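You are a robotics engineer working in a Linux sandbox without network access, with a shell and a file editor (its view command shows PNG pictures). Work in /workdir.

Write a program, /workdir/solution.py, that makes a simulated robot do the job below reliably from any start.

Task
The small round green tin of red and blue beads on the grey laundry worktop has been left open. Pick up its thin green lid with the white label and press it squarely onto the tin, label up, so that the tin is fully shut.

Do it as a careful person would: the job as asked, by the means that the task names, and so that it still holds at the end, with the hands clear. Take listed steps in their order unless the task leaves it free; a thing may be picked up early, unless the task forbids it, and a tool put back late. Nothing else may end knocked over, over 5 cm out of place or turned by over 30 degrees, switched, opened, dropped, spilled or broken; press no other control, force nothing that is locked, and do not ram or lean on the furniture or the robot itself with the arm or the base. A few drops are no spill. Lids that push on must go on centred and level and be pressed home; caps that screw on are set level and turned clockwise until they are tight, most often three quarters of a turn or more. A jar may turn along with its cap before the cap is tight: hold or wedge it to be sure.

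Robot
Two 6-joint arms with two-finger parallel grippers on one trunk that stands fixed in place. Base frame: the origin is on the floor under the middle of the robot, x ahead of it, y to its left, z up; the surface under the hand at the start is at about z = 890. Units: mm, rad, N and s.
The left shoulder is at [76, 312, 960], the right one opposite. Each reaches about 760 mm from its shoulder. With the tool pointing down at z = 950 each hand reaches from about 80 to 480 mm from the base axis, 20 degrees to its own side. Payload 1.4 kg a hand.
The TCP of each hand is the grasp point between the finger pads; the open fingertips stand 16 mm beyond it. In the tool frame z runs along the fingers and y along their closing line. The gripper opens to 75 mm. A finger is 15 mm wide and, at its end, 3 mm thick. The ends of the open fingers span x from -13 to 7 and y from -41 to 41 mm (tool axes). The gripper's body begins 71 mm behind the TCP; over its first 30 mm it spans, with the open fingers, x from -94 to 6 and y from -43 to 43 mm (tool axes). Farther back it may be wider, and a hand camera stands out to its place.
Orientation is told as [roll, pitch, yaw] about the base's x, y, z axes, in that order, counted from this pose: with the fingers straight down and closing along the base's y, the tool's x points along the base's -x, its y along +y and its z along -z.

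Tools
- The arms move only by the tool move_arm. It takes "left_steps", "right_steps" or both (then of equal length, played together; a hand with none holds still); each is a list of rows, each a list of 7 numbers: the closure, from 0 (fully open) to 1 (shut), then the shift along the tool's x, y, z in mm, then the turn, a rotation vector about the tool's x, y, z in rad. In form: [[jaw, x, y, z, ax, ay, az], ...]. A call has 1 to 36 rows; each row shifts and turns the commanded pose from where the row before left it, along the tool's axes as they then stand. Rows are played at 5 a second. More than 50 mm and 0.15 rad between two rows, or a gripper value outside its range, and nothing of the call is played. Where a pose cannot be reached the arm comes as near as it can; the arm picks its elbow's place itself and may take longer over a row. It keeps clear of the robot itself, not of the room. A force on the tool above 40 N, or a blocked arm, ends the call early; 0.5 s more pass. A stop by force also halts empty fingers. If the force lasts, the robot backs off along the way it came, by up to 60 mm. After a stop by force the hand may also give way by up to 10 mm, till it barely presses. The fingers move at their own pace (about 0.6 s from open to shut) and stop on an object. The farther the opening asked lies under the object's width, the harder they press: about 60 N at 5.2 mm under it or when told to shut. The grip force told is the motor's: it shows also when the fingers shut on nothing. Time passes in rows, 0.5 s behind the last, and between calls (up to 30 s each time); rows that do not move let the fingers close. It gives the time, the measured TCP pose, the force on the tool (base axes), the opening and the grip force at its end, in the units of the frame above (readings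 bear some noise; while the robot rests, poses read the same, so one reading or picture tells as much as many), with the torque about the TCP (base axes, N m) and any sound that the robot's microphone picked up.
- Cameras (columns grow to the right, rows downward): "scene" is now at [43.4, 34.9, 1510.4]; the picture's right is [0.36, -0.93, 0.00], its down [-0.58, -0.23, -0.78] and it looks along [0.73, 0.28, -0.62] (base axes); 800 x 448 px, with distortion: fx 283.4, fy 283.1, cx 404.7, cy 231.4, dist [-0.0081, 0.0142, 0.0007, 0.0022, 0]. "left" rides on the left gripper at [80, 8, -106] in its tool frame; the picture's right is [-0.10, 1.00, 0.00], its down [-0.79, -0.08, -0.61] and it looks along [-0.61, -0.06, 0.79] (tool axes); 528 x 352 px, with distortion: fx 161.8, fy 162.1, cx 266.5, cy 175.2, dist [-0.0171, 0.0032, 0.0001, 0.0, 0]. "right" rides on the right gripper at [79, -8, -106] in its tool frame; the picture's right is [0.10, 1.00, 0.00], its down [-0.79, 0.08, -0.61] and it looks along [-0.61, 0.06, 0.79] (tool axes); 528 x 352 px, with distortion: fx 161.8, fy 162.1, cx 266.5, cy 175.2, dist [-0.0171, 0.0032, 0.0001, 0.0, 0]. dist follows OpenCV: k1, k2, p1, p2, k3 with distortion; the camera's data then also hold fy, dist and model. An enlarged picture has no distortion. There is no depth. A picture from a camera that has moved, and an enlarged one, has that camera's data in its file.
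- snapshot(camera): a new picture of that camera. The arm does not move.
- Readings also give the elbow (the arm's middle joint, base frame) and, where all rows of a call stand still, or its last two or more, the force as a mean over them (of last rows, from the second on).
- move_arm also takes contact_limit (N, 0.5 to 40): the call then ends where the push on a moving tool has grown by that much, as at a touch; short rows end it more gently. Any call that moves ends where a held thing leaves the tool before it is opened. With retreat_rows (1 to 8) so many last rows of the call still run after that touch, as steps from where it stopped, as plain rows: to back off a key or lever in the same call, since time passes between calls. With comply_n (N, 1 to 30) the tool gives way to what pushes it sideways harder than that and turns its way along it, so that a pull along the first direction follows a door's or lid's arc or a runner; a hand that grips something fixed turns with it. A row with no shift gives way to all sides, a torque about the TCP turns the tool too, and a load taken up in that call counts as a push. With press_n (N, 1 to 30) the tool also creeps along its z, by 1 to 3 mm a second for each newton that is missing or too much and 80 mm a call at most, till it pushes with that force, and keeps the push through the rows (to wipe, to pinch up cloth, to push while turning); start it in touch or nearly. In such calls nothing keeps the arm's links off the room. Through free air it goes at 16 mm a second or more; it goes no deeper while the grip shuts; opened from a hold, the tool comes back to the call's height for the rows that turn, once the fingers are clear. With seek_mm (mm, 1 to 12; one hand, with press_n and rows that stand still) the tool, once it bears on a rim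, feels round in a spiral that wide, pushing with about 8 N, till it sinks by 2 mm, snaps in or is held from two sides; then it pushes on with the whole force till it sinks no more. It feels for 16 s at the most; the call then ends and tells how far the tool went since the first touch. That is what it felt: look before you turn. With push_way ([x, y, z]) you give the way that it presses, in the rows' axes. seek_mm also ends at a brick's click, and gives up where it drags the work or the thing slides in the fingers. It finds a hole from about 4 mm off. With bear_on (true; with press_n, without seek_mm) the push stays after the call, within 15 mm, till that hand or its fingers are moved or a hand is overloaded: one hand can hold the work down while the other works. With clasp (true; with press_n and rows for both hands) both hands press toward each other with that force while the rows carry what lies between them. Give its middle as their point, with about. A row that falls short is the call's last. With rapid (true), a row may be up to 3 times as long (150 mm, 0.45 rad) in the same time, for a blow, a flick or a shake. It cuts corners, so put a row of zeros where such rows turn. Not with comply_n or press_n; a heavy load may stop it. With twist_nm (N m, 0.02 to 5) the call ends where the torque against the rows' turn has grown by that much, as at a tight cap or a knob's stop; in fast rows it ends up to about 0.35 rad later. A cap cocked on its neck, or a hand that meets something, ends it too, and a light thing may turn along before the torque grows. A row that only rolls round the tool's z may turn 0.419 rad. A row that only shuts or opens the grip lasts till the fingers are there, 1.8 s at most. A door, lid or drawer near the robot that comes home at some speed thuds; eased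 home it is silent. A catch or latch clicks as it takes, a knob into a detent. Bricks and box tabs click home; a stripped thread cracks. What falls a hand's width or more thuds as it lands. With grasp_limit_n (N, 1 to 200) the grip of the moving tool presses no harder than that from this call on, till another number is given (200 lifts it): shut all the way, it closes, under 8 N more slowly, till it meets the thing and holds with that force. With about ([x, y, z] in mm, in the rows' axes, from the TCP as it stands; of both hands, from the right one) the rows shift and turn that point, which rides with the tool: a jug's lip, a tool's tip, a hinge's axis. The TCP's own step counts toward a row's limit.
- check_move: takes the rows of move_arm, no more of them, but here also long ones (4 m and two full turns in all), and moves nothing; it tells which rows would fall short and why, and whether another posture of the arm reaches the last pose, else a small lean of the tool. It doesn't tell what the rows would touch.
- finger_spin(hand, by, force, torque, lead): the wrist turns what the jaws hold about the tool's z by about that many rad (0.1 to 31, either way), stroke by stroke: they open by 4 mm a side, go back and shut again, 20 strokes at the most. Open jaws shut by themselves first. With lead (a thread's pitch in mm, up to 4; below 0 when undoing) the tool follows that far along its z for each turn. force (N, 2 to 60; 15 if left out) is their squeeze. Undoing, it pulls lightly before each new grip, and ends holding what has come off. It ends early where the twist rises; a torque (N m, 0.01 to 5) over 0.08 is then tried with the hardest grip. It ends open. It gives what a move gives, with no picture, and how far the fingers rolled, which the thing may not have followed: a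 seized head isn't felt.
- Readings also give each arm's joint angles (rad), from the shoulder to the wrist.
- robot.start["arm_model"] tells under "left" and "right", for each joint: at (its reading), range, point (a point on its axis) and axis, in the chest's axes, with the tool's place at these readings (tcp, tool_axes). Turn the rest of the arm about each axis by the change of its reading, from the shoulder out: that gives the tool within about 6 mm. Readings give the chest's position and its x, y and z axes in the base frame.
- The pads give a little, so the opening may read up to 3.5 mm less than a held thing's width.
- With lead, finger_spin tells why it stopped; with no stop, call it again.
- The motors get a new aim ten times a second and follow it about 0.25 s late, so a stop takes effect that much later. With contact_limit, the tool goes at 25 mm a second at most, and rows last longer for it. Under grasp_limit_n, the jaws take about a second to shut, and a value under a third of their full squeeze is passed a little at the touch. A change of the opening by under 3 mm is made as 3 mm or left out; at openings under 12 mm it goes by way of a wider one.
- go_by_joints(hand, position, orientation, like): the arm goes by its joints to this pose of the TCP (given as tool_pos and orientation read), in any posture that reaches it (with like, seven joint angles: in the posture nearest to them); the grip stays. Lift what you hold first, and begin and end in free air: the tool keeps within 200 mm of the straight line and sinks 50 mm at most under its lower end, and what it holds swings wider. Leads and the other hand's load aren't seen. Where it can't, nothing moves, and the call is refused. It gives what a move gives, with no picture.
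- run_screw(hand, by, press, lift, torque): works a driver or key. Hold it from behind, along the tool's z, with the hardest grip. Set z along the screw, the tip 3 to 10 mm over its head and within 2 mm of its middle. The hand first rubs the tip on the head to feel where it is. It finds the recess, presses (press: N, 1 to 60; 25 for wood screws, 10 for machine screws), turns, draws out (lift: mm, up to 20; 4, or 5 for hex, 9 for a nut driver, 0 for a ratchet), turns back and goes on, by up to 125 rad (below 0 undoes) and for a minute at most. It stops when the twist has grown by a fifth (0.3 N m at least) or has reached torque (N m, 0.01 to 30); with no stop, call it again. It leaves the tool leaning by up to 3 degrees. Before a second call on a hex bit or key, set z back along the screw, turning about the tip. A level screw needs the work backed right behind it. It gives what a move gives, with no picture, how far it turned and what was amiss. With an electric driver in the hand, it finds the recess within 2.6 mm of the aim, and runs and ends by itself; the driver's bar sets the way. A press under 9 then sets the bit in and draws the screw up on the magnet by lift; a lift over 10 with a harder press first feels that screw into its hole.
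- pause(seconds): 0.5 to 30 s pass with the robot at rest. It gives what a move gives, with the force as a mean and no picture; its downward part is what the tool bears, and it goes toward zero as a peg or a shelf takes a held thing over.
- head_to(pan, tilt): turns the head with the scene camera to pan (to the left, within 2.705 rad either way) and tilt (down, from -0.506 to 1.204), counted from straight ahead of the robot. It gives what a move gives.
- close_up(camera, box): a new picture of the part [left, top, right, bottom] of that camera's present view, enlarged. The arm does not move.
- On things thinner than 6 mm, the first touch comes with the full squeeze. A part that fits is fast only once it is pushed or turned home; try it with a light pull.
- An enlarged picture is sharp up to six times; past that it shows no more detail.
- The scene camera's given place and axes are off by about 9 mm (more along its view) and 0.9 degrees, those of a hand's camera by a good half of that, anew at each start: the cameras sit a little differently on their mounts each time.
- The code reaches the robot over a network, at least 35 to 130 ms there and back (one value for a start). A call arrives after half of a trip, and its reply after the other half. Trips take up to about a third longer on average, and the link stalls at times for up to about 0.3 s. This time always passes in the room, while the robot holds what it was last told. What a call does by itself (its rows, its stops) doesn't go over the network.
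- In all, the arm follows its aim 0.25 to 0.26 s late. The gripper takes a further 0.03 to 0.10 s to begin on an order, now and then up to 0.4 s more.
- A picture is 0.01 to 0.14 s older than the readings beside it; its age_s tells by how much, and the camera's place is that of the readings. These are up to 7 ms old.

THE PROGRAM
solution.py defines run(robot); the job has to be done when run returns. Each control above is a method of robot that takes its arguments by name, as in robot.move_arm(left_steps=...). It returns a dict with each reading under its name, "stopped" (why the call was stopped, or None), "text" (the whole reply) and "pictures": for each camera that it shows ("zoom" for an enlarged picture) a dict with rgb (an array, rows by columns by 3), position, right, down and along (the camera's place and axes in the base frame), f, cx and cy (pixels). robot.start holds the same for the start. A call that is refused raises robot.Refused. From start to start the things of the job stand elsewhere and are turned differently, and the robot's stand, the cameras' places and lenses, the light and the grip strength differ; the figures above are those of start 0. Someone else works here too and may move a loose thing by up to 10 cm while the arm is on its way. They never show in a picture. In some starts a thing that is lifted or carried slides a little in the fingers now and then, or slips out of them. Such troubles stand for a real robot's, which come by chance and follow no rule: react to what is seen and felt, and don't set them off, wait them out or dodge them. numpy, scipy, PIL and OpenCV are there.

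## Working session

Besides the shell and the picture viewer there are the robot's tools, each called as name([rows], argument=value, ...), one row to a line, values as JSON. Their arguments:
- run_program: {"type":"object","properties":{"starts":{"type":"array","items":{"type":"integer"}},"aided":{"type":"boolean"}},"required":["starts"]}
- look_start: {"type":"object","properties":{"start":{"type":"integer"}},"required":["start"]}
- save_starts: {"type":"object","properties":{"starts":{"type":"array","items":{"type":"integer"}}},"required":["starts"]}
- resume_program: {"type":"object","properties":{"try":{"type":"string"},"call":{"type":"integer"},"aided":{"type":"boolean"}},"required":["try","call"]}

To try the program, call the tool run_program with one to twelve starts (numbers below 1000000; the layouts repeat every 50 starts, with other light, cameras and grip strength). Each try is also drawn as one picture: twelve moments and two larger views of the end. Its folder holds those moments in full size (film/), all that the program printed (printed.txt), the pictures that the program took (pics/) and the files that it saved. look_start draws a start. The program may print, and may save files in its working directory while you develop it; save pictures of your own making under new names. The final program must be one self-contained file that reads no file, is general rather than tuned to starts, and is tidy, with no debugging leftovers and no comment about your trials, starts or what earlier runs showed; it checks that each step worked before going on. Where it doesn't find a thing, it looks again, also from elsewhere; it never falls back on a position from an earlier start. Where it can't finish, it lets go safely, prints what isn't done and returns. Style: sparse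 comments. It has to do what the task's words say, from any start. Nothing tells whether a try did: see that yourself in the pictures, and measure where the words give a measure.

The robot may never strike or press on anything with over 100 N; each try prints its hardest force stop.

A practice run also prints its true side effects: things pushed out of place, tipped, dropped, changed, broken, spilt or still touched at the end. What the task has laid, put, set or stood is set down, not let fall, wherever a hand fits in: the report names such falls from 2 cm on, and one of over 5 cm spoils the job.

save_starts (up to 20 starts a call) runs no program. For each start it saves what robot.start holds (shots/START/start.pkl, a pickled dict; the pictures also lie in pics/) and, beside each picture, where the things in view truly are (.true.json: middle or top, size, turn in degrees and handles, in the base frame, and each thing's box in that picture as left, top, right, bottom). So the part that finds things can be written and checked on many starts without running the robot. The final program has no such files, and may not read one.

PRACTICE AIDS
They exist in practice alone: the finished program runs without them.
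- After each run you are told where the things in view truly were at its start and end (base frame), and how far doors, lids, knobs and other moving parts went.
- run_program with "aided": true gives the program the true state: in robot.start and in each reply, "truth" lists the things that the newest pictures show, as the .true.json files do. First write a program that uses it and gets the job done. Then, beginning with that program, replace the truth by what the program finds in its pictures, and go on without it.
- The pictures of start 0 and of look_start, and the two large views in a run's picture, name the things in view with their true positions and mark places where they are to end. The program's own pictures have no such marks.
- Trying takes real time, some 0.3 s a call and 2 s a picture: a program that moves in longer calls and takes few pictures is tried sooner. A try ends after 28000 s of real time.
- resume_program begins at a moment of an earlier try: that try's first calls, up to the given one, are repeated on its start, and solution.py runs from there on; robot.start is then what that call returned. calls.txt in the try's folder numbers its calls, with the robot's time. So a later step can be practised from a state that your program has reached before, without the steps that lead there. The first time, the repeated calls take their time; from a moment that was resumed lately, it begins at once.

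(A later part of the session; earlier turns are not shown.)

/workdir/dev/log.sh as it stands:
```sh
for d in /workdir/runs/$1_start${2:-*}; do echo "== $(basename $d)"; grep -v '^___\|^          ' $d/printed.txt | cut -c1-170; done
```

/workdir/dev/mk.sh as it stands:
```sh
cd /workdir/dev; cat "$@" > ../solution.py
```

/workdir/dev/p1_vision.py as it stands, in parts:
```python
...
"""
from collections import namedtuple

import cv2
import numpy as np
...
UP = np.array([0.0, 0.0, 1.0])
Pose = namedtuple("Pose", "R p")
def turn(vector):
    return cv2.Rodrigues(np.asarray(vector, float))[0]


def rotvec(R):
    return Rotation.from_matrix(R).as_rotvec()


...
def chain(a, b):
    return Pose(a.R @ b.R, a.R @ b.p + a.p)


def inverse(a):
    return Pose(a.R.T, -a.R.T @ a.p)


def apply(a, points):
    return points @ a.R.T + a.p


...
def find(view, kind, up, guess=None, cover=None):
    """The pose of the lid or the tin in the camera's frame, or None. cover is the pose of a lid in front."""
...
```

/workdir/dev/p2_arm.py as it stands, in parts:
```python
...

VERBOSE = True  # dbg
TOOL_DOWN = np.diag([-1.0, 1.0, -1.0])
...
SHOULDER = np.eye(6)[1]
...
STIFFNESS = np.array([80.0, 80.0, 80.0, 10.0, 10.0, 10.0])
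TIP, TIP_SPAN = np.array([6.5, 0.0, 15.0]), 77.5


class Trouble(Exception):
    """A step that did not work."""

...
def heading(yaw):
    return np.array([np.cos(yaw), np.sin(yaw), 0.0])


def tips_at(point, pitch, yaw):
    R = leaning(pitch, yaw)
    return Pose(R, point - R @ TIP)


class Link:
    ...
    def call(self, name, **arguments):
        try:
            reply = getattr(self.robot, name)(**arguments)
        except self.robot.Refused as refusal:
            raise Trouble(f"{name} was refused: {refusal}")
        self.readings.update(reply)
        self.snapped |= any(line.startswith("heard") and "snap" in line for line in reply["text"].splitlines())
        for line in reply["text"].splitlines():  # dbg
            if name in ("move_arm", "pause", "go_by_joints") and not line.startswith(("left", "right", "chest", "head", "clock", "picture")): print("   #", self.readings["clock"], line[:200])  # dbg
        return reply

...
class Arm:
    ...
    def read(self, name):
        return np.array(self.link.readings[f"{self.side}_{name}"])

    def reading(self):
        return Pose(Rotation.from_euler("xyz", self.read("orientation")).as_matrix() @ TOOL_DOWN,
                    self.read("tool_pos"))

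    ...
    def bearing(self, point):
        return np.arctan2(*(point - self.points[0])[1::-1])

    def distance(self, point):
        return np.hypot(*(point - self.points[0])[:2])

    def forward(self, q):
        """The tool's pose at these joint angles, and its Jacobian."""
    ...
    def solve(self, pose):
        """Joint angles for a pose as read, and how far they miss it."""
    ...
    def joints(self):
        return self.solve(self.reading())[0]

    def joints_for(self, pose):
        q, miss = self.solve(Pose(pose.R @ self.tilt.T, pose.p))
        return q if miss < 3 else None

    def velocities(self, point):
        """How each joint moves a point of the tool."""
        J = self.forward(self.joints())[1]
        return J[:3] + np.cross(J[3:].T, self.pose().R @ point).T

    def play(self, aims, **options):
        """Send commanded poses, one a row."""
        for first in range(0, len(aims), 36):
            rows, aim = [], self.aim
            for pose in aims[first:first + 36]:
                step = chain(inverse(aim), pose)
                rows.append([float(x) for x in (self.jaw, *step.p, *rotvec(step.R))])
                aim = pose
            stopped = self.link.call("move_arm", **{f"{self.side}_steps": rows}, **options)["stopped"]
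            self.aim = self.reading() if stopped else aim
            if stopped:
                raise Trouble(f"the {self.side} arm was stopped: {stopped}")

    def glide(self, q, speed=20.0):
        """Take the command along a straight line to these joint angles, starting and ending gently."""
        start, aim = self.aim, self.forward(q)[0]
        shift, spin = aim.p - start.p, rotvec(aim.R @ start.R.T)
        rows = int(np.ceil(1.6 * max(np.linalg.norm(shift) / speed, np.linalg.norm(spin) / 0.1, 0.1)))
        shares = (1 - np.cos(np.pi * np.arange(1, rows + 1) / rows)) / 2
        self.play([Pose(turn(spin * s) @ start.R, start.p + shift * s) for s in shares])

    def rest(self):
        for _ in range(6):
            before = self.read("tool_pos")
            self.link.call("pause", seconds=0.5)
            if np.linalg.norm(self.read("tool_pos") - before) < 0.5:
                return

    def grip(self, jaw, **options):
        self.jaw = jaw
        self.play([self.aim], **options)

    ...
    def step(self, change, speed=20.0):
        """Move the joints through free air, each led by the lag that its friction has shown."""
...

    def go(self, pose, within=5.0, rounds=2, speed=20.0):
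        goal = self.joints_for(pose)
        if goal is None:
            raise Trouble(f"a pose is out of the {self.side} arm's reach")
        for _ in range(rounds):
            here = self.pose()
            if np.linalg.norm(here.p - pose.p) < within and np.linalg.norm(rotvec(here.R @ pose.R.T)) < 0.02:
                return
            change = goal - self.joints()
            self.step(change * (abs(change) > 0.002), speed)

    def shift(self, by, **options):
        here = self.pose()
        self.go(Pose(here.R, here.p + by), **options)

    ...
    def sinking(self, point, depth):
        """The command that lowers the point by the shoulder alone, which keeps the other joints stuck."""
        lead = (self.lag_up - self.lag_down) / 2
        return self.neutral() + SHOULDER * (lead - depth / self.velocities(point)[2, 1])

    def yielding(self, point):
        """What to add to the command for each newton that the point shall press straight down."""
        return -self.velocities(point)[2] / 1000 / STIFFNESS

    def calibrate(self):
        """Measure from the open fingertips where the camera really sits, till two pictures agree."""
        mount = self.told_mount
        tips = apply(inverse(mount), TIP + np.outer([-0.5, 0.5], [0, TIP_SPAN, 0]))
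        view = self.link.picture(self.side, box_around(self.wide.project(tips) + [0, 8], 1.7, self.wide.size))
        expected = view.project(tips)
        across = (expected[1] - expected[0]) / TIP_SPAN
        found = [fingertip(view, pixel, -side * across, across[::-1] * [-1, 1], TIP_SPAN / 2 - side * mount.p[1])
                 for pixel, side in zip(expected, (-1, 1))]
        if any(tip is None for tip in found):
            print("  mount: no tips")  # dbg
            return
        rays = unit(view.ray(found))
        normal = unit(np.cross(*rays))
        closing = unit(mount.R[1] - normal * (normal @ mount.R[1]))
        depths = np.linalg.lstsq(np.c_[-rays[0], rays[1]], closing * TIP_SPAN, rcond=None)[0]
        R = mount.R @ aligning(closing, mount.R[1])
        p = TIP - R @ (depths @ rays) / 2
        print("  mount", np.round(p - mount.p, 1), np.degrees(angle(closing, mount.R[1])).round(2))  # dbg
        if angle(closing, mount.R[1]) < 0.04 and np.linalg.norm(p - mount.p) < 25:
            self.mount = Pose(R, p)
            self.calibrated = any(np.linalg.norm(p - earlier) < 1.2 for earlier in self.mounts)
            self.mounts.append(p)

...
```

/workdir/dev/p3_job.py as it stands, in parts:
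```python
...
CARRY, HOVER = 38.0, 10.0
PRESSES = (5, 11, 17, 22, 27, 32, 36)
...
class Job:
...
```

```bash
cd /workdir/dev; sh log.sh 019 | head -130
```

```text
== 019_start4
  scene lid [452.  52. 895.] 0.91
  scene tin [604. -14. 908.] 0.9
      step want [ 726  281 -316  284   -6    5] got [ 729  266 -288  272   -7   10] lag [  1  26 -34  18  -5   0] q [0.63 0.91 1.35] mid [0 0 0 0 0 0] half [ 4 11  7  6  
  mount [-2.4  6.4  8.2] 0.24
      step want [  51  124 -150   27   14   48] got [  52  115 -137   21   13   44] lag [  1  29 -36  18   7   6] q [0.75 0.77 1.37] mid [-1  5 -8  4  0 -1] half [ 3 16 1
  mount [-2.4  6.4  8.2] 0.26
  plan right [46.  0.] lid [466.  65. 903.] tin [629.   2. 910.]
      step want [ -53 -285  725 -991   -6  -48] got [ -54 -280  723 -984  -13  -50] lag [ -3 -16   9 -13   1  -4] q [0.47 1.49 0.39] mid [ -1   7 -10   5   1   0] half [ 
   reach [17.8 -1.6] h 47.9 askew 0.9 0.95 tilt 0.6
      step want [  -7   79   11 -101   -9    7] got [ -10   85   28 -110  -11    6] lag [ 0 20 -9 -1  1  6] q [0.55 1.52 0.28] mid [ -1   6 -10   3   2   0] half [ 3 20 1
   reach [5.2 2.5] h 10.6 askew 0.7 0.85 tilt 0.6
      step want [  6   0 -20   7   4   3] got [  5   2 -39  23   7   3] lag [ 3  2 -9  0  3  5] q [0.56 1.48 0.3 ] mid [  0   4 -15   6   3   1] half [ 2 18 13 10  3  5]
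   reach [0.4 3.4] h 20.7 askew 0.2 0.89 tilt 0.6
      step want [ 6 12  0  0  0  0] got [ 5 21 -7  5  1 -1] lag [ 4 13 -2 -4  1  1] q [0.58 1.47 0.3 ] mid [ 0  4 -9  1  2  1] half [ 2 18  7  6  2  5]
   reach [0.  1.5] h 12.2 askew 1.0 0.88 tilt 0.5
   down tip-lid [ 1.8 -0.3 -4.8] n [ 0.1 -0. ] z 897.5 sh 0.83 w 67.0 0.1 F [-6.3 -6.8  1.4]
   down tip-lid [ 1.9 -0.3 -4.8] n [ 0.1 -0. ] z 897.6 sh 0.85 w 67.0 0.1 F [-4.1 -3.9  2.5]
   hold tip-lid [ 0.  -0.  -5.3] n [0.  0.8] z 898.0 sh 0.79 w 57.4 32.3
      step want [   0  -30 -104  133    0    0] got [   0  -29 -107  132   -1   -2] lag [  1 -14 -13   8   3   2] q [0.57 1.36 0.43] mid [ 1  1 -9  1  2  1] half [ 2 15  
   hold tip-lid [-0.1  0.  -5.3] n [-0.2  0.9] z 936.5 sh 0.70 w 57.4 32.1
      step want [-253  513 -889  354  -15    6] got [-250  486 -831  322  -16    8] lag [ -4  44 -73  39   0   3] q [1.06 0.53 0.76] mid [ 1  1 -9  1  2  1] half [ 2 15  
   align [3.2 1.4] h 17.5 n [-1.5 -0.3] 0.84 tilt 0.3
      step want [  2  27 -23   0   0   0] got [  4  35 -24   1   1   0] lag [  1  25 -27   9   1   0] q [1.09 0.51 0.76] mid [  0   9 -15  10   2   0] half [ 3 24 13 14  
   align [1.2 1.6] h 5.6 n [-0.9  0.1] 0.69 tilt 0.6
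      step want [ 3  0 -9  0  0  0] got [  2  26 -73  36   4   2] lag [  2 -19  37 -27  -2  -2] q [1.12 0.44 0.79] mid [ -1   7 -15  10   2   0] half [ 3 21 12 14  2  4]
   align [-2.2  1. ] h 11.2 n [-1.4 -0.1] 0.81 tilt 0.3
      step want [ 2 -9 18  0  0  0] got [  1 -32  81 -13   1  -2] lag [  2   9 -49  22   2   1] q [1.09 0.52 0.78] mid [ 0  7 13 10  2  0] half [ 3 21  2 14  2  4]
   tin not seen 0.33
Starting over: a pose is out of the right arm's reach.
  set down at [468.  70. 898.]
While clearing away: a pose is out of the right arm's reach.
  set down at [468.  70. 898.]
While clearing away: a pose is out of the right arm's reach.
  set down at [468.  70. 898.]
While clearing away: a pose is out of the right arm's reach.
      step want [ 530   17 -121 -202   10  628] got [ 529   19 -112 -208   10  627] lag [  5   9 -16   0   6   6] q [0.05 1.47 1.33] mid [0 0 0 0 0 0] half [ 4 11  7  6  
Starting over: a pose is out of the right arm's reach.
  set down at [468.  70. 898.]
While clearing away: a pose is out of the right arm's reach.
  set down at [468.  70. 898.]
While clearing away: a pose is out of the right arm's reach.
  set down at [468.  70. 898.]
While clearing away: a pose is out of the right arm's reach.
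Not done: the lid could not be pressed home on the tin.
```

```bash
cd /workdir/dev; cat > x6.py <<'EOF'

def run(robot):
    global VERBOSE
    VERBOSE = False
    job = Job(robot); arm = job.arms[1]
    yaw = 0.45; pitch = np.radians(45)
    base = arm.points[0] * [1, 1, 0] + [0, 0, 945]
    arm.go(tips_at(base + 590 * heading(yaw) , pitch, yaw), speed=30)
    def show(tag):
        r = arm.reading(); qa = arm.solve(arm.aim)[0]
        print(tag, "aim r", round(arm.distance(arm.aim.p), 1), "dr", round(arm.distance(r.p) - arm.distance(arm.aim.p), 1), "dz", round(r.p[2] - arm.aim.p[2], 1), "real", (arm.read("joint angles")[[1, 3, 4]] * 1000).astype(int), "mine-real", ((arm.joints()[1:4] - arm.read("joint angles")[[1, 3, 4]]) * 1000).round().astype(int), "lag", ((qa - arm.joints())[1:4] * 1000).round().astype(int))
    show("start")
    for d in [6] * 3 + [3] * 8 + [-3] * 6:
        arm.play([Pose(arm.aim.R, arm.aim.p + d * heading(yaw))]); arm.rest(); show(d)
    for d in [5, 5, -5, -5, -5, 5]:
        arm.play([Pose(arm.aim.R, arm.aim.p + d * UP)]); arm.rest(); show(f"z{d}")
    for d in [0, 0]:
        arm.play([arm.aim] * 5); arm.rest(); show(f"still")
    v = arm.aim.R.T @ heading(yaw) * 4
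    print(robot.check_move(right_steps=[[0, *map(float, v), 0, 0, 0]] * 10)["text"])
    print(" " * 2000 + ".")
EOF
sh mk.sh p1_vision.py p2_arm.py p3_job.py x6.py
```

```text
(no output)
```

run_program(starts=[4])

```text
start 4: the program ran to its end; ended at 56 s after 57 calls; force stops 0; side effects: none; picture: runs/020_start4/film.png
truly, at the start (base frame, mm): small notions tin middle [628.0, 6.0, 899.0], turned 97.0 degrees; thimble middle [517.0, -200.0, 900.0], turned 90.0 degrees; sock middle [547.0, 395.0, 895.0], its own corners (two of the hem, then the upper outer ends) [[699.0, 513.0, 899.0], [497.0, 470.0, 892.0], [432.0, 232.0, 893.0], [511.0, 218.0, 894.0]], the middle of its top edge [576.0, 438.0, 892.0], 100% lying open; laundry capsule middle [795.0, -183.0, 898.0], turned 151.0 degrees; laundry capsule middle [793.0, -122.0, 899.0], turned 131.0 degrees; washing machine program dial middle [296.0, -95.0, 776.0], turned to -0.0 degrees (shut 0.0, open 315.0); notions tin lid middle [470.0, 70.0, 892.0], turned 90.0 degrees; laundry capsule middle [800.0, -57.0, 898.0], turned 111.0 degrees; laundry capsule middle [793.0, 0.0, 899.0], turned 90.0 degrees
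truly, at the end (base frame, mm): small notions tin middle [628.0, 6.0, 899.0], turned 97.0 degrees; notions tin lid middle [470.0, 70.0, 892.0], turned 90.0 degrees; thimble middle [517.0, -200.0, 900.0], turned 90.0 degrees; laundry capsule middle [793.0, 0.0, 899.0], turned 90.0 degrees; laundry capsule middle [800.0, -57.0, 898.0], turned 111.0 degrees; laundry capsule middle [793.0, -122.0, 899.0], turned 131.0 degrees; laundry capsule middle [795.0, -183.0, 898.0], turned 151.0 degrees; washer water valve middle [795.0, 120.0, 1078.0], turned to 0.0 degrees (shut 0.0, open 90.0); washing machine soap drawer middle [387.0, 86.0, 770.0], slid to 0.0 (shut 0.0, open 200.0); sock middle [547.0, 395.0, 895.0], its own corners (two of the hem, then the upper outer ends) [[699.0, 513.0, 899.0], [497.0, 470.0, 892.0], [432.0, 232.0, 893.0], [511.0, 218.0, 894.0]], the middle of its top edge [576.0, 438.0, 892.0], 100% lying open; washing machine program dial middle [296.0, -95.0, 776.0], turned to -0.0 degrees (shut 0.0, open 315.0)
truly, parts that move: washing machine program dial turns from 0 (shut) to 315 (open) degrees: -0 at the start, -0 to -0 on the way, -0 at the end; washer water valve turns from 0 (shut) to 90 (open) degrees: 0 at the start, 0 to 0 on the way, 0 at the end; washing machine soap drawer slides from 0 (shut) to 200 (open) mm: 0 at the start, 0 to 0 on the way, 0 at the end
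-14]
z5 aim r 610.6 dr -0.6 dz -7.7 real [874 845 649] mine-real [0 0 1] lag [-11  -3  -1]
still aim r 610.6 dr -0.3 dz -7.6 real [874 845 649] mine-real [ 2 -5  3] lag [-14   2  -3]
still aim r 610.6 dr -0.2 dz -7.4 real [874 843 649] mine-real [0 0 0] lag [-12  -1   1]
right hand would fall short: row 8, 10 (row 8: the arm is stretched; short by 6.0 mm and 0.0 rad; no clear posture reaches the last pose from here; it does with the tool turned by [0.122, -0.227, 0.0] rad about the base axes)
                                                                                                                                                                                                                                                                                                                                                                                                                                                                                                                                                                                                                                                                                                                                                                                                                                                                                                                                                                                                                                                                                                                                                                                                                                                                                                                                                                                                                                                                                                                                                                                                                                                                                                                                                                                                                                                                                                                                                                              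                                                                                                  .
```

```bash
cd /workdir/dev; cat ../runs/020_start4/printed.txt | cut -c1-600
```

```text
start aim r 586.6 dr -2.8 dz 4.0 real [ 714 1086  557] mine-real [ 0 -2  1] lag [ 11  -2 -12]
6 aim r 592.6 dr -1.0 dz 4.7 real [ 744 1037  567] mine-real [ 0 -3  2] lag [12 -6  0]
6 aim r 598.6 dr -0.6 dz 4.7 real [777 981 588] mine-real [ 0 -2  1] lag [12 -7  4]
6 aim r 604.6 dr -0.2 dz 3.6 real [813 922 611] mine-real [ 1 -3  1] lag [ 11 -10   7]
3 aim r 607.6 dr -0.5 dz 3.8 real [831 888 625] mine-real [0 1 1] lag [ 13 -12   8]
3 aim r 610.6 dr -1.1 dz 4.7 real [846 855 642] mine-real [0 2 0] lag [ 16 -15   8]
3 aim r 613.6 dr -1.0 dz 6.2 real [867 813 665] mine-real [ 1 -1  0] lag [15 -7  1]
3 aim r 616.6 dr -0.3 dz 5.8 real [892 771 681] mine-real [ 0  1 -1] lag [13 -7  4]
3 aim r 619.6 dr -0.7 dz 5.2 real [913 735 696] mine-real [ 1 -3  3] lag [ 14 -10   4]
3 aim r 622.6 dr -0.4 dz 5.4 real [939 688 719] mine-real [ 0 -3  1] lag [ 14 -10   5]
3 aim r 625.6 dr -0.8 dz 4.8 real [963 642 740] mine-real [ 1 -1  0] lag [ 18 -19  10]
3 aim r 628.6 dr -1.6 dz 5.8 real [990 588 768] mine-real [-1  3 -2] lag [ 25 -29  13]
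-3 aim r 625.6 dr -1.3 dz -4.9 real [986 628 752] mine-real [ 0 -2  2] lag [-5 -4 -4]
-3 aim r 622.6 dr -1.9 dz -10.6 real [969 677 733] mine-real [ 0 -2  1] lag [-16   0  -9]
-3 aim r 619.6 dr -2.0 dz -8.6 real [937 731 705] mine-real [-1  0  1] lag [-8 -9 -2]
-3 aim r 616.6 dr -2.5 dz -9.8 real [915 775 688] mine-real [ 0 -2  1] lag [-10  -8  -5]
-3 aim r 613.6 dr -1.9 dz -9.8 real [894 813 668] mine-real [ 0 -1  1] lag [-11  -7  -3]
-3 aim r 610.6 dr -2.0 dz -9.3 real [874 848 653] mine-real [ 0 -1  2] lag [-11  -5  -5]
z5 aim r 610.6 dr -2.0 dz -10.8 real [874 833 667] mine-real [-1  2 -2] lag [ -7 -20   8]
z5 aim r 610.6 dr -0.5 dz -6.3 real [876 799 689] mine-real [-1  2 -2] lag [ -3 -15  10]
z-5 aim r 610.6 dr 0.3 dz -1.6 real [876 803 682] mine-real [-1 -1  0] lag [-9 12 -9]
z-5 aim r 610.6 dr 0.3 dz -1.3 real [874 822 667] mine-real [ 2 -3  1] lag [-13  23 -18]
z-5 aim r 610.6 dr -0.6 dz -4.6 real [873 853 641] mine-real [0 1 1] lag [-13  13 -14]
z5 aim r 610.6 dr -0.6 dz -7.7 real [874 845 649] mine-real [0 0 1] lag [-11  -3  -1]
still aim r 610.6 dr -0.3 dz -7.6 real [874 845 649] mine-real [ 2 -5  3] lag [-14   2  -3]
still aim r 610.6 dr -0.2 dz -7.4 real [874 843 649] mine-real [0 0 0] lag [-12  -1   1]
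right hand would fall short: row 8, 10 (row 8: the arm is stretched; short by 6.0 mm and 0.0 rad; no clear posture reaches the last pose from here; it does with the tool turned by [0.122, -0.227, 0.0] rad about the base axes)
                                                                                                                                                                                                                                                                                                                                                                                                                                                                                                                                                                                                                        
```

```bash
cd /workdir/dev; cat > x7.py <<'EOF'

def run(robot):
    global VERBOSE
    VERBOSE = False
    job = Job(robot); arm = job.arms[1]
    yaw = -0.1
    base = arm.points[0] * [1, 1, 0] + [0, 0, 925]
    arm.grip(1.0, grasp_limit_n=30)
    for r, pitch in ((620, 44), (540, 30), (450, 28)):
        pitch = np.radians(pitch)
        arm.go(tips_at(base + r * heading(yaw) , pitch, yaw), speed=30)
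        arm.glide(arm.sinking(TIP, 45), 8); arm.rest()
        neutral, per = arm.neutral(), arm.yielding(TIP)
        p0 = arm.reading().p
        print("r", r, "per N", (per * 1000).round(1), p0)
        try:
            for n in range(6, 50, 3):
                arm.glide(neutral + n * per, 8); arm.rest()
                print(n, arm.read("wrist_force"), "off", (arm.aim.p - arm.reading().p).round(), np.degrees(np.linalg.norm(rotvec(arm.aim.R @ arm.reading().R.T))).round(1), "dq", ((neutral + n * per - arm.joints())[1:4] * 1000).round().astype(int), (arm.reading().p - p0).round(1))
            arm.glide(neutral, 15)
        except Trouble as t:
            print(t, arm.read("wrist_force"), arm.reading().p - p0)
        arm.shift(40 * UP)
        r0 = arm.reading()
        rep = job.link.call("go_by_joints", hand="right", position=[float(x) for x in arm.read("tool_pos")], orientation=[float(x) for x in arm.read("orientation")], like=[float(x) for x in arm.read("joint angles")])
        print("resync", arm.reading().p - r0.p, np.degrees(rotvec(arm.reading().R @ r0.R.T)).round(2), rep["clock"])
        arm.aim = r0
    print(" " * 2000 + ".")
EOF
sh mk.sh p1_vision.py p2_arm.py p3_job.py x7.py
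```

```text
(no output)
```

run_program(starts=[4])

```text
start 4: the program ran to its end; ended at 98 s after 76 calls; force stops 0; side effects: none; picture: runs/021_start4/film.png
truly, at the start (base frame, mm): small notions tin middle [628.0, 6.0, 899.0], turned 97.0 degrees; thimble middle [517.0, -200.0, 900.0], turned 90.0 degrees; sock middle [547.0, 395.0, 895.0], its own corners (two of the hem, then the upper outer ends) [[699.0, 513.0, 899.0], [497.0, 470.0, 892.0], [432.0, 232.0, 893.0], [511.0, 218.0, 894.0]], the middle of its top edge [576.0, 438.0, 892.0], 100% lying open; laundry capsule middle [795.0, -183.0, 898.0], turned 151.0 degrees; laundry capsule middle [793.0, -122.0, 899.0], turned 131.0 degrees; washing machine program dial middle [296.0, -95.0, 776.0], turned to -0.0 degrees (shut 0.0, open 315.0); notions tin lid middle [470.0, 70.0, 892.0], turned 90.0 degrees; laundry capsule middle [800.0, -57.0, 898.0], turned 111.0 degrees; laundry capsule middle [793.0, 0.0, 899.0], turned 90.0 degrees
truly, at the end (base frame, mm): small notions tin middle [628.0, 6.0, 899.0], turned 97.0 degrees; thimble middle [517.0, -200.0, 900.0], turned 90.0 degrees; sock middle [547.0, 395.0, 895.0], its own corners (two of the hem, then the upper outer ends) [[699.0, 513.0, 899.0], [497.0, 470.0, 892.0], [432.0, 232.0, 893.0], [511.0, 218.0, 894.0]], the middle of its top edge [576.0, 438.0, 892.0], 100% lying open; laundry capsule middle [795.0, -183.0, 898.0], turned 151.0 degrees; washing machine program dial middle [296.0, -95.0, 776.0], turned to -0.0 degrees (shut 0.0, open 315.0); laundry capsule middle [793.0, -122.0, 899.0], turned 131.0 degrees; notions tin lid middle [470.0, 70.0, 892.0], turned 90.0 degrees; laundry capsule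 middle [800.0, -57.0, 898.0], turned 111.0 degrees
truly, parts that move: washing machine program dial turns from 0 (shut) to 315 (open) degrees: -0 at the start, -0 to -0 on the way, -0 at the end
 far: 3
   # 92.9 stopped in row 3 (right hand): the arm was blocked (hand on something outside); the commanded pose is now the measured one
the right arm was stopped: stopped in row 3 (right hand): the arm was blocked (hand on something outside); the commanded pose is now the measured one [-0.8 -0.3  6. ] [ 2.9  0.  -0.3]
   # 94.4 stops so far: 3
   # 95.4 stops so far: 3
   # 96.5 stops so far: 3
   # 97.2 stops so far: 3
   # 98.0 stops so far: 3
resync [0.2 0.5 0.2] [0.   0.   0.06] 98.0
                                                                                                                                                                                                                                                                                                                                                                                                                                                                                                                                                                                                                                                                                                                                                                                                                                                                                                                                                                                                                                                                                                                                                                                                                                                                                                                                                                                                                                                                                                                                                                                                                                                                                                                                                                      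                                                                                                                                                                                                                                                                                                          .
```

```bash
cd /workdir/dev; sh log.sh 021
```

```text
== 021_start4
r 620 per N [ 0.   7.5  4.7 12.7  0.1 -0. ] [ 669.5 -359.9  905. ]
6 [ 4.1 -0.8  7.7] off [-26.   2. -44.] 8.4 dq [43 30 74] [-1.   0.1 -1.3]
9 [ 2.9 -0.5  9.8] off [-41.   3. -63.] 12.5 dq [ 63  46 110] [-1.2  0.8 -2.3]
12 [-2.4  0.  10.1] off [-55.   4. -80.] 16.4 dq [ 85  60 142] [-2.5  1.  -3.8]
   # 22.1 stops so far: 1
   # 22.1 stopped in row 5 (right hand): the arm was blocked (hand on something outside); the commanded pose is now the measured one
the right arm was stopped: stopped in row 5 (right hand): the arm was blocked (hand on something outside); the commanded pose is now the measured one [ 0.6 -0.2  0.5] [ 3
   # 23.3 stops so far: 1
   # 24.4 stops so far: 1
   # 25.4 stops so far: 1
   # 26.2 stops so far: 1
   # 26.9 stops so far: 1
resync [0.  0.  0.4] [-0.01 -0.06  0.  ] 26.9
   # 28.3 stops so far: 1
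   # 29.4 stops so far: 1
   # 32.3 stops so far: 1
   # 33.4 stops so far: 1
r 540 per N [ 0.   6.4  4.   6.8 -0.   0. ] [ 591.7 -353.6  905.5]
   # 34.9 stops so far: 1
   # 36.0 stops so far: 1
6 [3.9 0.5 8.7] off [-18.   2. -29.] 5.9 dq [36 29 38] [-0.7 -0.1 -0.7]
   # 37.3 stops so far: 1
   # 38.4 stops so far: 1
9 [-4.5  1.6  7.6] off [-28.   3. -42.] 8.7 dq [52 44 55] [-1.  -0.4 -1.2]
   # 39.7 stops so far: 1
   # 40.8 stops so far: 1
12 [ 2.3 -0.9 12.5] off [-38.   3. -54.] 11.7 dq [75 47 82] [-1.2  0.7 -2. ]
   # 42.1 stops so far: 1
   # 43.2 stops so far: 1
15 [-2.9  1.3 13.5] off [-47.   5. -66.] 14.3 dq [91 63 95] [-2.1  0.1 -2.8]
   # 44.6 stops so far: 1
   # 45.6 stops so far: 1
18 [-1.2  0.2 17.1] off [-57.   5. -77.] 17.3 dq [117  59 126] [-3.   0.6 -3.8]
   # 47.1 stops so far: 1
   # 48.1 stops so far: 1
21 [-1.7  0.4 19.4] off [-68.   6. -87.] 19.9 dq [130  80 137] [-3.5  0.7 -4.8]
   # 49.5 stops so far: 1
   # 50.5 stops so far: 1
24 [-0.3  0.6 22.3] off [-78.   8. -95.] 22.6 dq [152  80 162] [-5.2  0.4 -7. ]
   # 51.9 stops so far: 1
   # 52.9 stops so far: 1
27 [ 0.6  1.  25. ] off [ -89.    8. -102.] 25.0 dq [162 100 174] [-5.6  0.9 -9.8]
   # 54.3 stops so far: 1
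   # 55.3 stops so far: 1
30 [ 0.3  0.3 26. ] off [-100.    9. -108.] 27.6 dq [176 111 195] [ -6.3   1.6 -13. ]
   # 56.4 stops so far: 2
   # 56.4 stopped in row 3 (right hand): the arm was blocked (hand on something outside); the commanded pose is now the measured one
the right arm was stopped: stopped in row 3 (right hand): the arm was blocked (hand on something outside); the commanded pose is now the measured one [0.7 0.4 4.8] [-0.1 
   # 57.6 stops so far: 2
   # 58.6 stops so far: 2
   # 59.9 stops so far: 2
   # 60.7 stops so far: 2
resync [-0.6  0.5 -1.2] [ 0.02  0.17 -0.  ] 60.7
   # 62.2 stops so far: 2
   # 63.3 stops so far: 2
   # 65.8 stops so far: 2
   # 66.9 stops so far: 2
r 450 per N [-0.   5.3  3.8  5.3  0.   0. ] [ 500.8 -346.3  905.5]
   # 68.3 stops so far: 2
   # 69.3 stops so far: 2
6 [ 3.3 -0.1  5.8] off [-15.   1. -17.] 4.4 dq [24 19 34] [-0.5  0.2 -0.2]
   # 70.5 stops so far: 2
   # 71.5 stops so far: 2
9 [0.2 0.6 6.9] off [-24.   2. -27.] 6.9 dq [41 27 52] [-0.8  0.3 -0.7]
   # 72.7 stops so far: 2
   # 73.7 stops so far: 2
12 [-0.2  0.9 10. ] off [-32.   3. -36.] 9.1 dq [54 42 64] [-1.   0.8 -1.2]
   # 74.9 stops so far: 2
   # 76.0 stops so far: 2
15 [ 0.4 -0.3 13.8] off [-41.   4. -44.] 11.7 dq [73 46 86] [-1.5 -0.1 -1.8]
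   # 77.1 stops so far: 2
   # 78.2 stops so far: 2
18 [ 1.2 -0.5 15.3] off [-49.   5. -52.] 13.9 dq [88 56 98] [-2.6  0.3 -2.5]
   # 79.3 stops so far: 2
   # 80.4 stops so far: 2
21 [ 0.5  0.6 18.5] off [-57.   5. -60.] 16.2 dq [104  66 113] [-3.1  1.1 -2.9]
   # 81.5 stops so far: 2
   # 82.6 stops so far: 2
24 [-0.3  0.3 20.5] off [-66.   6. -66.] 18.3 dq [116  81 123] [-3.9  1.5 -3.9]
   # 83.7 stops so far: 2
   # 84.8 stops so far: 2
27 [-0.2  0.3 24.4] off [-75.   7. -71.] 20.3 dq [126  93 135] [-5.   1.6 -6.2]
   # 85.9 stops so far: 2
   # 87.0 stops so far: 2
30 [-0.3 -0.1 25.5] off [-83.   8. -74.] 22.3 dq [137  98 154] [ -6.3   1.2 -10. ]
   # 88.1 stops so far: 2
   # 89.2 stops so far: 2
33 [-1.8  0.3 27.7] off [-93.   9. -80.] 24.5 dq [149 113 165] [ -6.5   1.4 -10.5]
   # 90.3 stops so far: 2
   # 91.4 stops so far: 2
36 [-1.3  0.2 30.1] off [-103.   10.  -85.] 26.8 dq [163 124 181] [ -6.7   0.9 -11.2]
   # 92.9 stops so far: 3
   # 92.9 stopped in row 3 (right hand): the arm was blocked (hand on something outside); the commanded pose is now the measured one
the right arm was stopped: stopped in row 3 (right hand): the arm was blocked (hand on something outside); the commanded pose is now the measured one [-0.8 -0.3  6. ] [ 2
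   # 94.4 stops so far: 3
   # 95.4 stops so far: 3
   # 96.5 stops so far: 3
   # 97.2 stops so far: 3
   # 98.0 stops so far: 3
resync [0.2 0.5 0.2] [0.   0.   0.06] 98.0
```

```bash
cd /workdir/dev; sed -i 's/"clock", "picture"))/"clock", "picture", "stops so far"))/' p2_arm.py; cat > x7.py <<'EOF'

def run(robot):
    global VERBOSE
    VERBOSE = False
    job = Job(robot); arm = job.arms[1]
    yaw = -0.1
    base = arm.points[0] * [1, 1, 0] + [0, 0, 925]
    arm.grip(1.0, grasp_limit_n=30)
    for mode in ("press_n", "tilt.3", "tilt.5", "press_z", "fast"):
        r, pitch = 625, np.radians(45)
        arm.go(tips_at(base + r * heading(yaw) , pitch, yaw), speed=30)
        arm.glide(arm.sinking(TIP, 45), 8); arm.rest()
        neutral = arm.neutral()
        way = -UP + (float(mode[4:]) if mode.startswith("tilt") else 0) * heading(yaw)
        per = way @ arm.velocities(TIP) / 1000 / STIFFNESS
        p0 = arm.reading().p
        print(mode, "per N", (per * 1000).round(1), p0)
        try:
            if mode.startswith("tilt"):
                for n in range(9, 50, 4):
                    arm.glide(neutral + n * per, 8); arm.rest()
                    print(n, arm.read("wrist_force"), "off", (arm.aim.p - arm.reading().p).round(), np.degrees(np.linalg.norm(rotvec(arm.aim.R @ arm.reading().R.T))).round(1), "dq", ((neutral + n * per - arm.joints())[1:4] * 1000).round().astype(int), (arm.reading().p - p0).round(1))
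            elif mode == "fast":
                arm.glide(neutral + 9 * per, 8); arm.rest()
                arm.play([arm.forward(neutral + n * per)[0] for n in np.arange(14, 35, 5)])
                print("through", arm.read("wrist_force"), (arm.reading().p - p0).round(1)); arm.rest()
                print("through", arm.read("wrist_force"), (arm.reading().p - p0).round(1))
            else:
                for k in range(4):
                    w = arm.aim.R.T @ (-UP + (0.35 if mode == "press_z" else 0) * heading(yaw))
                    rep = job.link.call("move_arm", right_steps=[[1, 0, 0, 0, 0, 0, 0]] * 20, press_n=30, push_way=[float(x) for x in w])
                    print(k, rep["clock"], arm.read("wrist_force"), arm.read("moment"), (arm.reading().p - p0).round(1), rep["stopped"])
                    if rep["stopped"]: raise Trouble("stop")
        except Trouble as t:
            print(arm.read("wrist_force"), arm.reading().p - p0)
        r0 = arm.reading()
        rep = job.link.call("go_by_joints", hand="right", position=[float(x) for x in arm.read("tool_pos") + 30 * UP - 20 * heading(yaw)], orientation=[float(x) for x in arm.read("orientation")], like=[float(x) for x in arm.read("joint angles")])
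        arm.aim = Pose(r0.R, r0.p + 30 * UP - 20 * heading(yaw))
        print("resync", (arm.reading().p - arm.aim.p).round(1), np.degrees(rotvec(arm.reading().R @ r0.R.T)).round(2), rep["clock"])
    print(" " * 2000 + ".")
EOF
sh mk.sh p1_vision.py p2_arm.py p3_job.py x7.py
```

```text
(no output)
```

run_program(starts=[4])

```text
start 4: the program ran to its end; ended at 94 s after 57 calls; force stops 2, the hardest at 40 N; side effects: none; picture: runs/022_start4/film.png
truly, at the start (base frame, mm): small notions tin middle [628.0, 6.0, 899.0], turned 97.0 degrees; thimble middle [517.0, -200.0, 900.0], turned 90.0 degrees; sock middle [547.0, 395.0, 895.0], its own corners (two of the hem, then the upper outer ends) [[699.0, 513.0, 899.0], [497.0, 470.0, 892.0], [432.0, 232.0, 893.0], [511.0, 218.0, 894.0]], the middle of its top edge [576.0, 438.0, 892.0], 100% lying open; laundry capsule middle [795.0, -183.0, 898.0], turned 151.0 degrees; laundry capsule middle [793.0, -122.0, 899.0], turned 131.0 degrees; washing machine program dial middle [296.0, -95.0, 776.0], turned to -0.0 degrees (shut 0.0, open 315.0); notions tin lid middle [470.0, 70.0, 892.0], turned 90.0 degrees; laundry capsule middle [800.0, -57.0, 898.0], turned 111.0 degrees; laundry capsule middle [793.0, 0.0, 899.0], turned 90.0 degrees
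truly, at the end (base frame, mm): small notions tin middle [628.0, 6.0, 899.0], turned 97.0 degrees; thimble middle [517.0, -200.0, 900.0], turned 90.0 degrees; laundry capsule middle [795.0, -183.0, 898.0], turned 151.0 degrees; laundry capsule middle [793.0, -122.0, 899.0], turned 131.0 degrees; laundry capsule middle [800.0, -57.0, 898.0], turned 111.0 degrees; sock middle [547.0, 395.0, 895.0], its own corners (two of the hem, then the upper outer ends) [[699.0, 513.0, 899.0], [497.0, 470.0, 892.0], [432.0, 232.0, 893.0], [511.0, 218.0, 894.0]], the middle of its top edge [576.0, 438.0, 892.0], 100% lying open; laundry capsule middle [793.0, 0.0, 899.0], turned 90.0 degrees
truly, parts that move: washing machine program dial turns from 0 (shut) to 315 (open) degrees: -0 at the start, -0 to -0 on the way, -0 at the end
the force on the tool passed its limit at 40 N (the readings are from after the stop); the commanded pose is now the measured one
[ 4.6 -0.3  2. ] [53.5 -5.2 -0.2]
resync [ -0.7  -0.1 -11.7] [0.2  1.36 0.09] 77.1
fast per N [ 0.   7.5  4.8 13.1  0.   0. ] [ 675.5 -361.9  904.8]
   # 93.6 stopped in row 5 (right hand): the arm was blocked (hand on something outside); the commanded pose is now the measured one
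[-14.    1.7   0.6] [ 6.2 -1.6 -1.3]
resync [  1.7   0.  -10.5] [0.02 0.63 0.08] 94.4
                                                                                                                                                                                                                                                                                                                                                                                                                                                                                                                                                                                                                                                                                                                                                                                                                                                                                                                                                                                                                                                                                                                                                                                                                                                                                                                                                                                                                                                                                                                                                                                                                                                                                                                                                                                                                                                                                                                                                                                                                                                                                .
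```

```bash
cd /workdir/dev; grep -v '^          ' ../runs/022_start4/printed.txt | cut -c1-260
```

```text
press_n per N [ 0.   7.5  4.8 13.2  0.1 -0. ] [ 674.2 -360.6  904.9]
0 15.8 [-13.    1.9  22.2] [0.05 0.21 0.02] [ 0.2  0.  -4.8] None
   # 19.1 stopped in row 14 (right hand): the force on the tool passed its limit at 40 N (the readings are from after the stop); the commanded pose is now the measured one
1 19.1 [0.7 0.3 3.7] [-0.02  0.13 -0.03] [ 3.5  0.3 -0.5] stopped in row 14 (right hand): the force on the tool passed its limit at 40 N (the readings are from after the stop); the commanded pose is now the measured one
[0.7 0.3 3.7] [ 3.5  0.3 -0.5]
resync [ 0.9 -0.6 -9.5] [0.12 0.79 0.04] 19.9
tilt.3 per N [ 0.   7.3  4.   6.5 -0.   0. ] [ 673.8 -362.5  904.7]
9 [-2.   0.7  8.7] off [-26.   3. -58.] 9.1 dq [64 39 56] [-0.5 -0.2 -1.6]
13 [-7.4  1.1 11.7] off [-40.   4. -80.] 13.0 dq [93 50 84] [-1.   0.4 -3.3]
17 [-4.7  1.3 15.9] off [ -54.    5. -101.] 16.9 dq [118  71 106] [-1.3  0.  -4.5]
   # 36.9 stopped in row 6 (right hand): the arm was blocked (hand on something outside); the commanded pose is now the measured one
[-0.4  0.9  1. ] [2.  0.1 0.6]
resync [ 2.  -0.5 -7.7] [ 0.01  0.52 -0.04] 37.7
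tilt.5 per N [ 0.   7.1  3.4  1.7 -0.   0. ] [ 671.7 -362.4  904.7]
9 [ 0.2  0.4 11. ] off [-15.   1. -50.] 6.2 dq [64 30 14] [-0.3  0.3 -1.7]
13 [-5.8  1.4 12.6] off [-23.   2. -71.] 9.0 dq [92 39 26] [-0.4 -0.3 -2.8]
17 [-11.2   1.1  16. ] off [-32.   3. -90.] 11.6 dq [120  50  34] [-0.6  0.5 -4.1]
21 [-6.3  0.4 20.6] off [ -42.    4. -110.] 14.0 dq [138  83  24] [-0.7  0.3 -4.7]
25 [-12.8   1.4  23.6] off [ -52.    4. -129.] 16.9 dq [171  79  45] [-0.9  0.9 -6.4]
   # 60.7 stopped in row 5 (right hand): the arm was blocked (hand on something outside); the commanded pose is now the measured one
[-5.8  0.4  1.2] [ 0.5 -0.5 -0.4]
resync [ 1.6  0.6 -8.4] [0.05 0.51 0.11] 61.5
press_z per N [ 0.   7.5  4.8 13.3 -0.   0. ] [ 674.6 -362.5  904.7]
0 71.7 [-17.8   2.   19.5] [0.04 0.1  0.01] [24.4 -2.1 -4.4] None
   # 76.1 stopped in row 20 (right hand): the force on the tool passed its limit at 40 N (the readings are from after the stop); the commanded pose is now the measured one
1 76.1 [ 4.6 -0.3  2. ] [-0.04  0.08 -0.05] [53.5 -5.2 -0.2] stopped in row 20 (right hand): the force on the tool passed its limit at 40 N (the readings are from after the stop); the commanded pose is now the measured one
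[ 4.6 -0.3  2. ] [53.5 -5.2 -0.2]
resync [ -0.7  -0.1 -11.7] [0.2  1.36 0.09] 77.1
fast per N [ 0.   7.5  4.8 13.1  0.   0. ] [ 675.5 -361.9  904.8]
   # 93.6 stopped in row 5 (right hand): the arm was blocked (hand on something outside); the commanded pose is now the measured one
[-14.    1.7   0.6] [ 6.2 -1.6 -1.3]
resync [  1.7   0.  -10.5] [0.02 0.63 0.08] 94.4
```

```bash
cd /workdir/dev; python - <<'EOF'
s=open('p2_arm.py').read()
def sub(a,b,new):
    global s
    i=s.index(a); j=s.index(b,i); s=s[:i]+new+s[j:]
sub("    def joints_for","    def velocities",'''    def joints_for(self, pose):
        """Joint angles for the pose, or None where it would take too straight an elbow."""
        q, miss = self.solve(Pose(pose.R @ self.tilt.T, pose.p))
        return q if miss < 3 and q[2] > STRAIGHTEST else None

''')
sub("    def play","    def rest",'''    def play(self, aims, **options):
        """Send commanded poses, one a row."""
        for first in range(0, len(aims), 36):
            rows = []
            for pose in aims[first:first + 36]:
                step, self.aim = chain(inverse(self.aim), pose), pose
                rows.append([float(x) for x in (self.jaw, *step.p, *rotvec(step.R))])
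            try:
                stopped = self.link.call("move_arm", **{f"{self.side}_steps": rows}, **options)["stopped"]
            except Trouble as refusal:
                stopped = refusal
            if stopped:
                self.reset_aim()
                raise Trouble(f"the {self.side} arm did not finish a move ({stopped})")

    def reset_aim(self):
        """Make the command known again, where the arm stands, after the robot has changed it."""
        self.aim = self.reading()
        with suppress(Trouble):
            self.link.call("go_by_joints", hand=self.side, position=self.read("tool_pos").tolist(),
                           orientation=self.read("orientation").tolist(), like=self.read("joint angles").tolist())

    def glide(self, q, speed=20.0, **options):
        """Take the command along a straight line to these joint angles, starting and ending gently."""
        start, aim = self.aim, self.forward(q)[0]
        shift, spin = aim.p - start.p, rotvec(aim.R @ start.R.T)
        rows = int(np.ceil(1.6 * max(np.linalg.norm(shift) / speed, np.linalg.norm(spin) / 0.1, 0.1)))
        shares = (1 - np.cos(np.pi * np.arange(1, rows + 1) / rows)) / 2
        self.play([Pose(turn(spin * s) @ start.R, start.p + shift * s) for s in shares], **options)

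''')
sub("    def go(self","    def calibrate",'''    def go(self, pose, above=0.0, within=5.0, rounds=2, speed=20.0):
        """Go to the pose, or so many mm above it on the shoulder's arc."""
        goal = self.joints_for(pose)
        if goal is None:
            raise Trouble(f"a pose is out of the {self.side} arm's reach")
        goal = goal - SHOULDER * above / self.distance(pose.p)
        for _ in range(rounds):
            gap = chain(inverse(self.reading()), self.forward(goal)[0])
            if np.linalg.norm(gap.p) < within and np.linalg.norm(rotvec(gap.R)) < 0.02:
                return
            change = goal - self.joints()
            self.step(change * (abs(change) > 0.002), speed)

    def lift(self, by):
        """Raise the hand by the shoulder alone."""
        goal = self.pose().p[2] + by
        for _ in range(3):
            left = goal - self.pose().p[2]
            if left > 0.2 * by + 1:
                self.step(SHOULDER * left / self.velocities(TIP)[2, 1])

    def hover(self, goal, point, height, tolerance):
        """Whether the shoulder alone would now bring the tool down on the goal; if not, make one move to that end."""
        target, J = apply(goal, point), self.velocities(point)
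        gap = target - apply(self.pose(), point)
        landing = self.forward(self.joints() + SHOULDER * gap[2] / J[2, 1])[0]
        landing = Pose(landing.R @ self.tilt, landing.p)
        miss = np.linalg.norm((target - apply(landing, point))[:2])
        askew = np.linalg.norm(rotvec(landing.R @ goal.R.T))
        print("    hover", (turn(-UP * self.bearing(target)) @ (target - apply(landing, point)))[:2].round(1), "h", round(-gap[2], 1), "askew", np.degrees(askew).round(1), "sh", round(find.share, 2), "elbow", self.joints()[2].round(2))  # dbg
        if miss < tolerance and askew < 0.035 and 3 < -gap[2] < height + 10:
            return True
        if -gap[2] < 3 or (miss > 20 and -gap[2] < CARRY - 10):
            self.lift(gap[2] + (CARRY if miss > 20 else height))
        elif miss > 5 or askew > 0.03 or -gap[2] > height + 10:
            self.go(goal, CARRY if miss > 30 else height + 3, within=2, rounds=1)
        else:
            change = np.linalg.solve(J[:, :3], gap) + SHOULDER[:3] * height / J[2, 1]
            self.step(np.r_[change * (abs(change) > [0.0007, 0.006, 0.0018]), 0, 0, 0])
        return False

    def sink(self, point, depth):
        """Lower the point by the shoulder alone; friction keeps the other joints where they are."""
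        command = self.neutral() + SHOULDER * ((self.lag_up - self.lag_down) / 2 - depth / self.velocities(point)[2, 1])
        self.glide(command, 8)
        return command

    def press(self, point):
        """Press the point straight down, harder by steps, till something snaps; then ease off.

        The joints are soft, so the command has to run far ahead in each of them for the hand to keep its pose.
        """
        neutral, per_newton = self.neutral(), -self.velocities(point)[2] / 1000 / STIFFNESS
        self.link.snapped = False
        with suppress(Trouble):
            self.glide(neutral + 6 * per_newton, 8)
            for newtons in PRESSES:
                self.glide(neutral + newtons * per_newton, 10, press_n=min(newtons - 4, 30),
                           push_way=(-UP @ self.aim.R).tolist())
                print("      press", newtons, self.read("wrist_force"), "dq", ((self.joints() - neutral) * 1000).round().astype(int))  # dbg
                if self.link.snapped:
                    break
            self.glide(neutral + 4 * per_newton, 25, press_n=3, push_way=(-UP @ self.aim.R).tolist())
            print("      eased", self.read("wrist_force"), "dq", ((self.joints() - neutral) * 1000).round().astype(int))  # dbg
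            self.reset_aim()
        return self.link.snapped

''')
s=s.replace("TIP, TIP_SPAN = np.array([6.5, 0.0, 15.0]), 77.5\n","TIP, TIP_SPAN = np.array([6.5, 0.0, 15.0]), 77.5\nSTRAIGHTEST = 0.56\nCARRY = 36.0\nPRESSES = (13, 19, 24, 29, 34, 39)\n")
s=s.replace("VERBOSE = True","VERBOSE = False")
open('p2_arm.py','w').write(s)
s=open('p1_vision.py').read()
s=s.replace("from collections import namedtuple\n","from collections import namedtuple\nfrom contextlib import suppress\n")
open('p1_vision.py','w').write(s)
EOF
grep -n "arm.shift\|sinking\|landing_miss\|line_up\|yielding\|CARRY\|HOVER" p3_job.py | cut -c1-140
```

```text
9:CARRY, HOVER = 38.0, 10.0
53:    at_tin = least_pitch(arm, tin.p + HOVER * UP, arm.bearing(tin.p), np.r_[PITCHES, PITCHES[-1] + LEANS])
57:        at_lid = least_pitch(arm, lid.p + HOVER * UP, yaw, PITCHES)
116:            arm.shift(back + UP * (TABLE_Z + 105 - arm.pose().p[2]), within=20, speed=25)
167:                    arm.shift(35 * UP)
172:            miss, height = np.linalg.norm(arm.landing_miss(TIP, target)), (apply(here, TIP) - target)[2]
174:            print("   reach", (turn(-UP * yaw) @ arm.landing_miss(TIP, target))[:2].round(1), "h", round(height, 1), "askew", np.degrees
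180:                arm.line_up(TIP, target, 15)
188:        command = arm.sinking(TIP, (apply(arm.pose(), TIP) - target)[2] + 2)
204:        arm.shift(UP * (CARRY - max(0, lid.p[2] - self.tin.p[2] + TIN_H - LID_H)), within=6)
247:        height = self.tin.p[2] - TIN_H + CARRY + LID_H
250:            arm.shift(UP * (height - here[2]), within=6)
275:            miss, height = np.linalg.norm(arm.landing_miss(self.held.p, target)), (lid.p - target)[2]
276:            goal = self.lid_at(target + UP * (HOVER + 3))
278:            print("   align", (turn(-UP * arm.bearing(target)) @ arm.landing_miss(self.held.p, target))[:2].round(1), "h", round(height,
279:            if miss < 0.7 + 0.03 * k and 2 < height < HOVER + 6 and tilt < 0.035:
283:            elif miss > 4 or height > HOVER + 10 or tilt > 0.03:
286:                arm.line_up(self.held.p, target, HOVER)
297:        arm.glide(arm.sinking(self.held.p, height + 3), 8)
300:        neutral, per_newton = arm.neutral(), arm.yielding(self.held.p)
315:        self.arm.shift(22 * UP, within=8)
326:            arm.shift(16 * UP, within=4)
354:            arm.glide(arm.sinking(self.held.p, apply(arm.pose(), self.held.p)[2] - table - LID_H + 7), 8)
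380:        if arm.joints_for(self.lid_at(self.tin.p + (LID_H + HOVER) * UP)) is None:
```

```bash
cd /workdir/dev; python - <<'EOF'
import pickle,numpy as np
for s in range(30):
    d=pickle.load(open(f'../shots/{s}/start.pkl','rb'))
    if min(d['left_tool_pos'][2],d['right_tool_pos'][2])<1000: print(s,*[(np.round(d[h+'_tool_pos']).astype(int).tolist(),np.round(d[h+'_orientation'],1).tolist()) for h in ('left','right')])
EOF
```

```text
2 ([306, 300, 885], [0.0, -0.0, -0.0]) ([308, -300, 885], [-0.0, -0.0, 0.0])
6 ([307, 300, 884], [0.0, -0.0, -0.0]) ([305, -300, 884], [-0.0, 0.0, 0.0])
8 ([306, 301, 885], [-0.0, -0.0, 0.0]) ([306, -303, 884], [-0.0, -0.0, 0.0])
12 ([397, 301, 885], [0.0, -0.0, -0.0]) ([399, -303, 884], [-0.0, -0.0, 0.0])
13 ([307, 300, 884], [-0.0, -0.0, 0.0]) ([306, -300, 884], [-0.0, -0.0, 0.0])
15 ([306, 300, 885], [0.0, -0.0, -0.0]) ([306, -300, 884], [-0.0, -0.0, 0.0])
16 ([306, 300, 884], [0.0, -0.0, -0.0]) ([306, -300, 884], [-0.0, -0.0, 0.0])
17 ([306, 300, 885], [-0.0, -0.0, 0.0]) ([303, -302, 884], [-0.0, 0.0, -0.0])
19 ([398, 300, 885], [-0.0, -0.0, 0.0]) ([397, -300, 884], [-0.0, 0.0, 0.0])
22 ([305, 298, 885], [-0.0, 0.0, -0.0]) ([309, -299, 886], [0.0, -0.0, 0.0])
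24 ([306, 300, 884], [0.0, -0.0, -0.0]) ([306, -302, 885], [-0.0, -0.0, 0.0])
```

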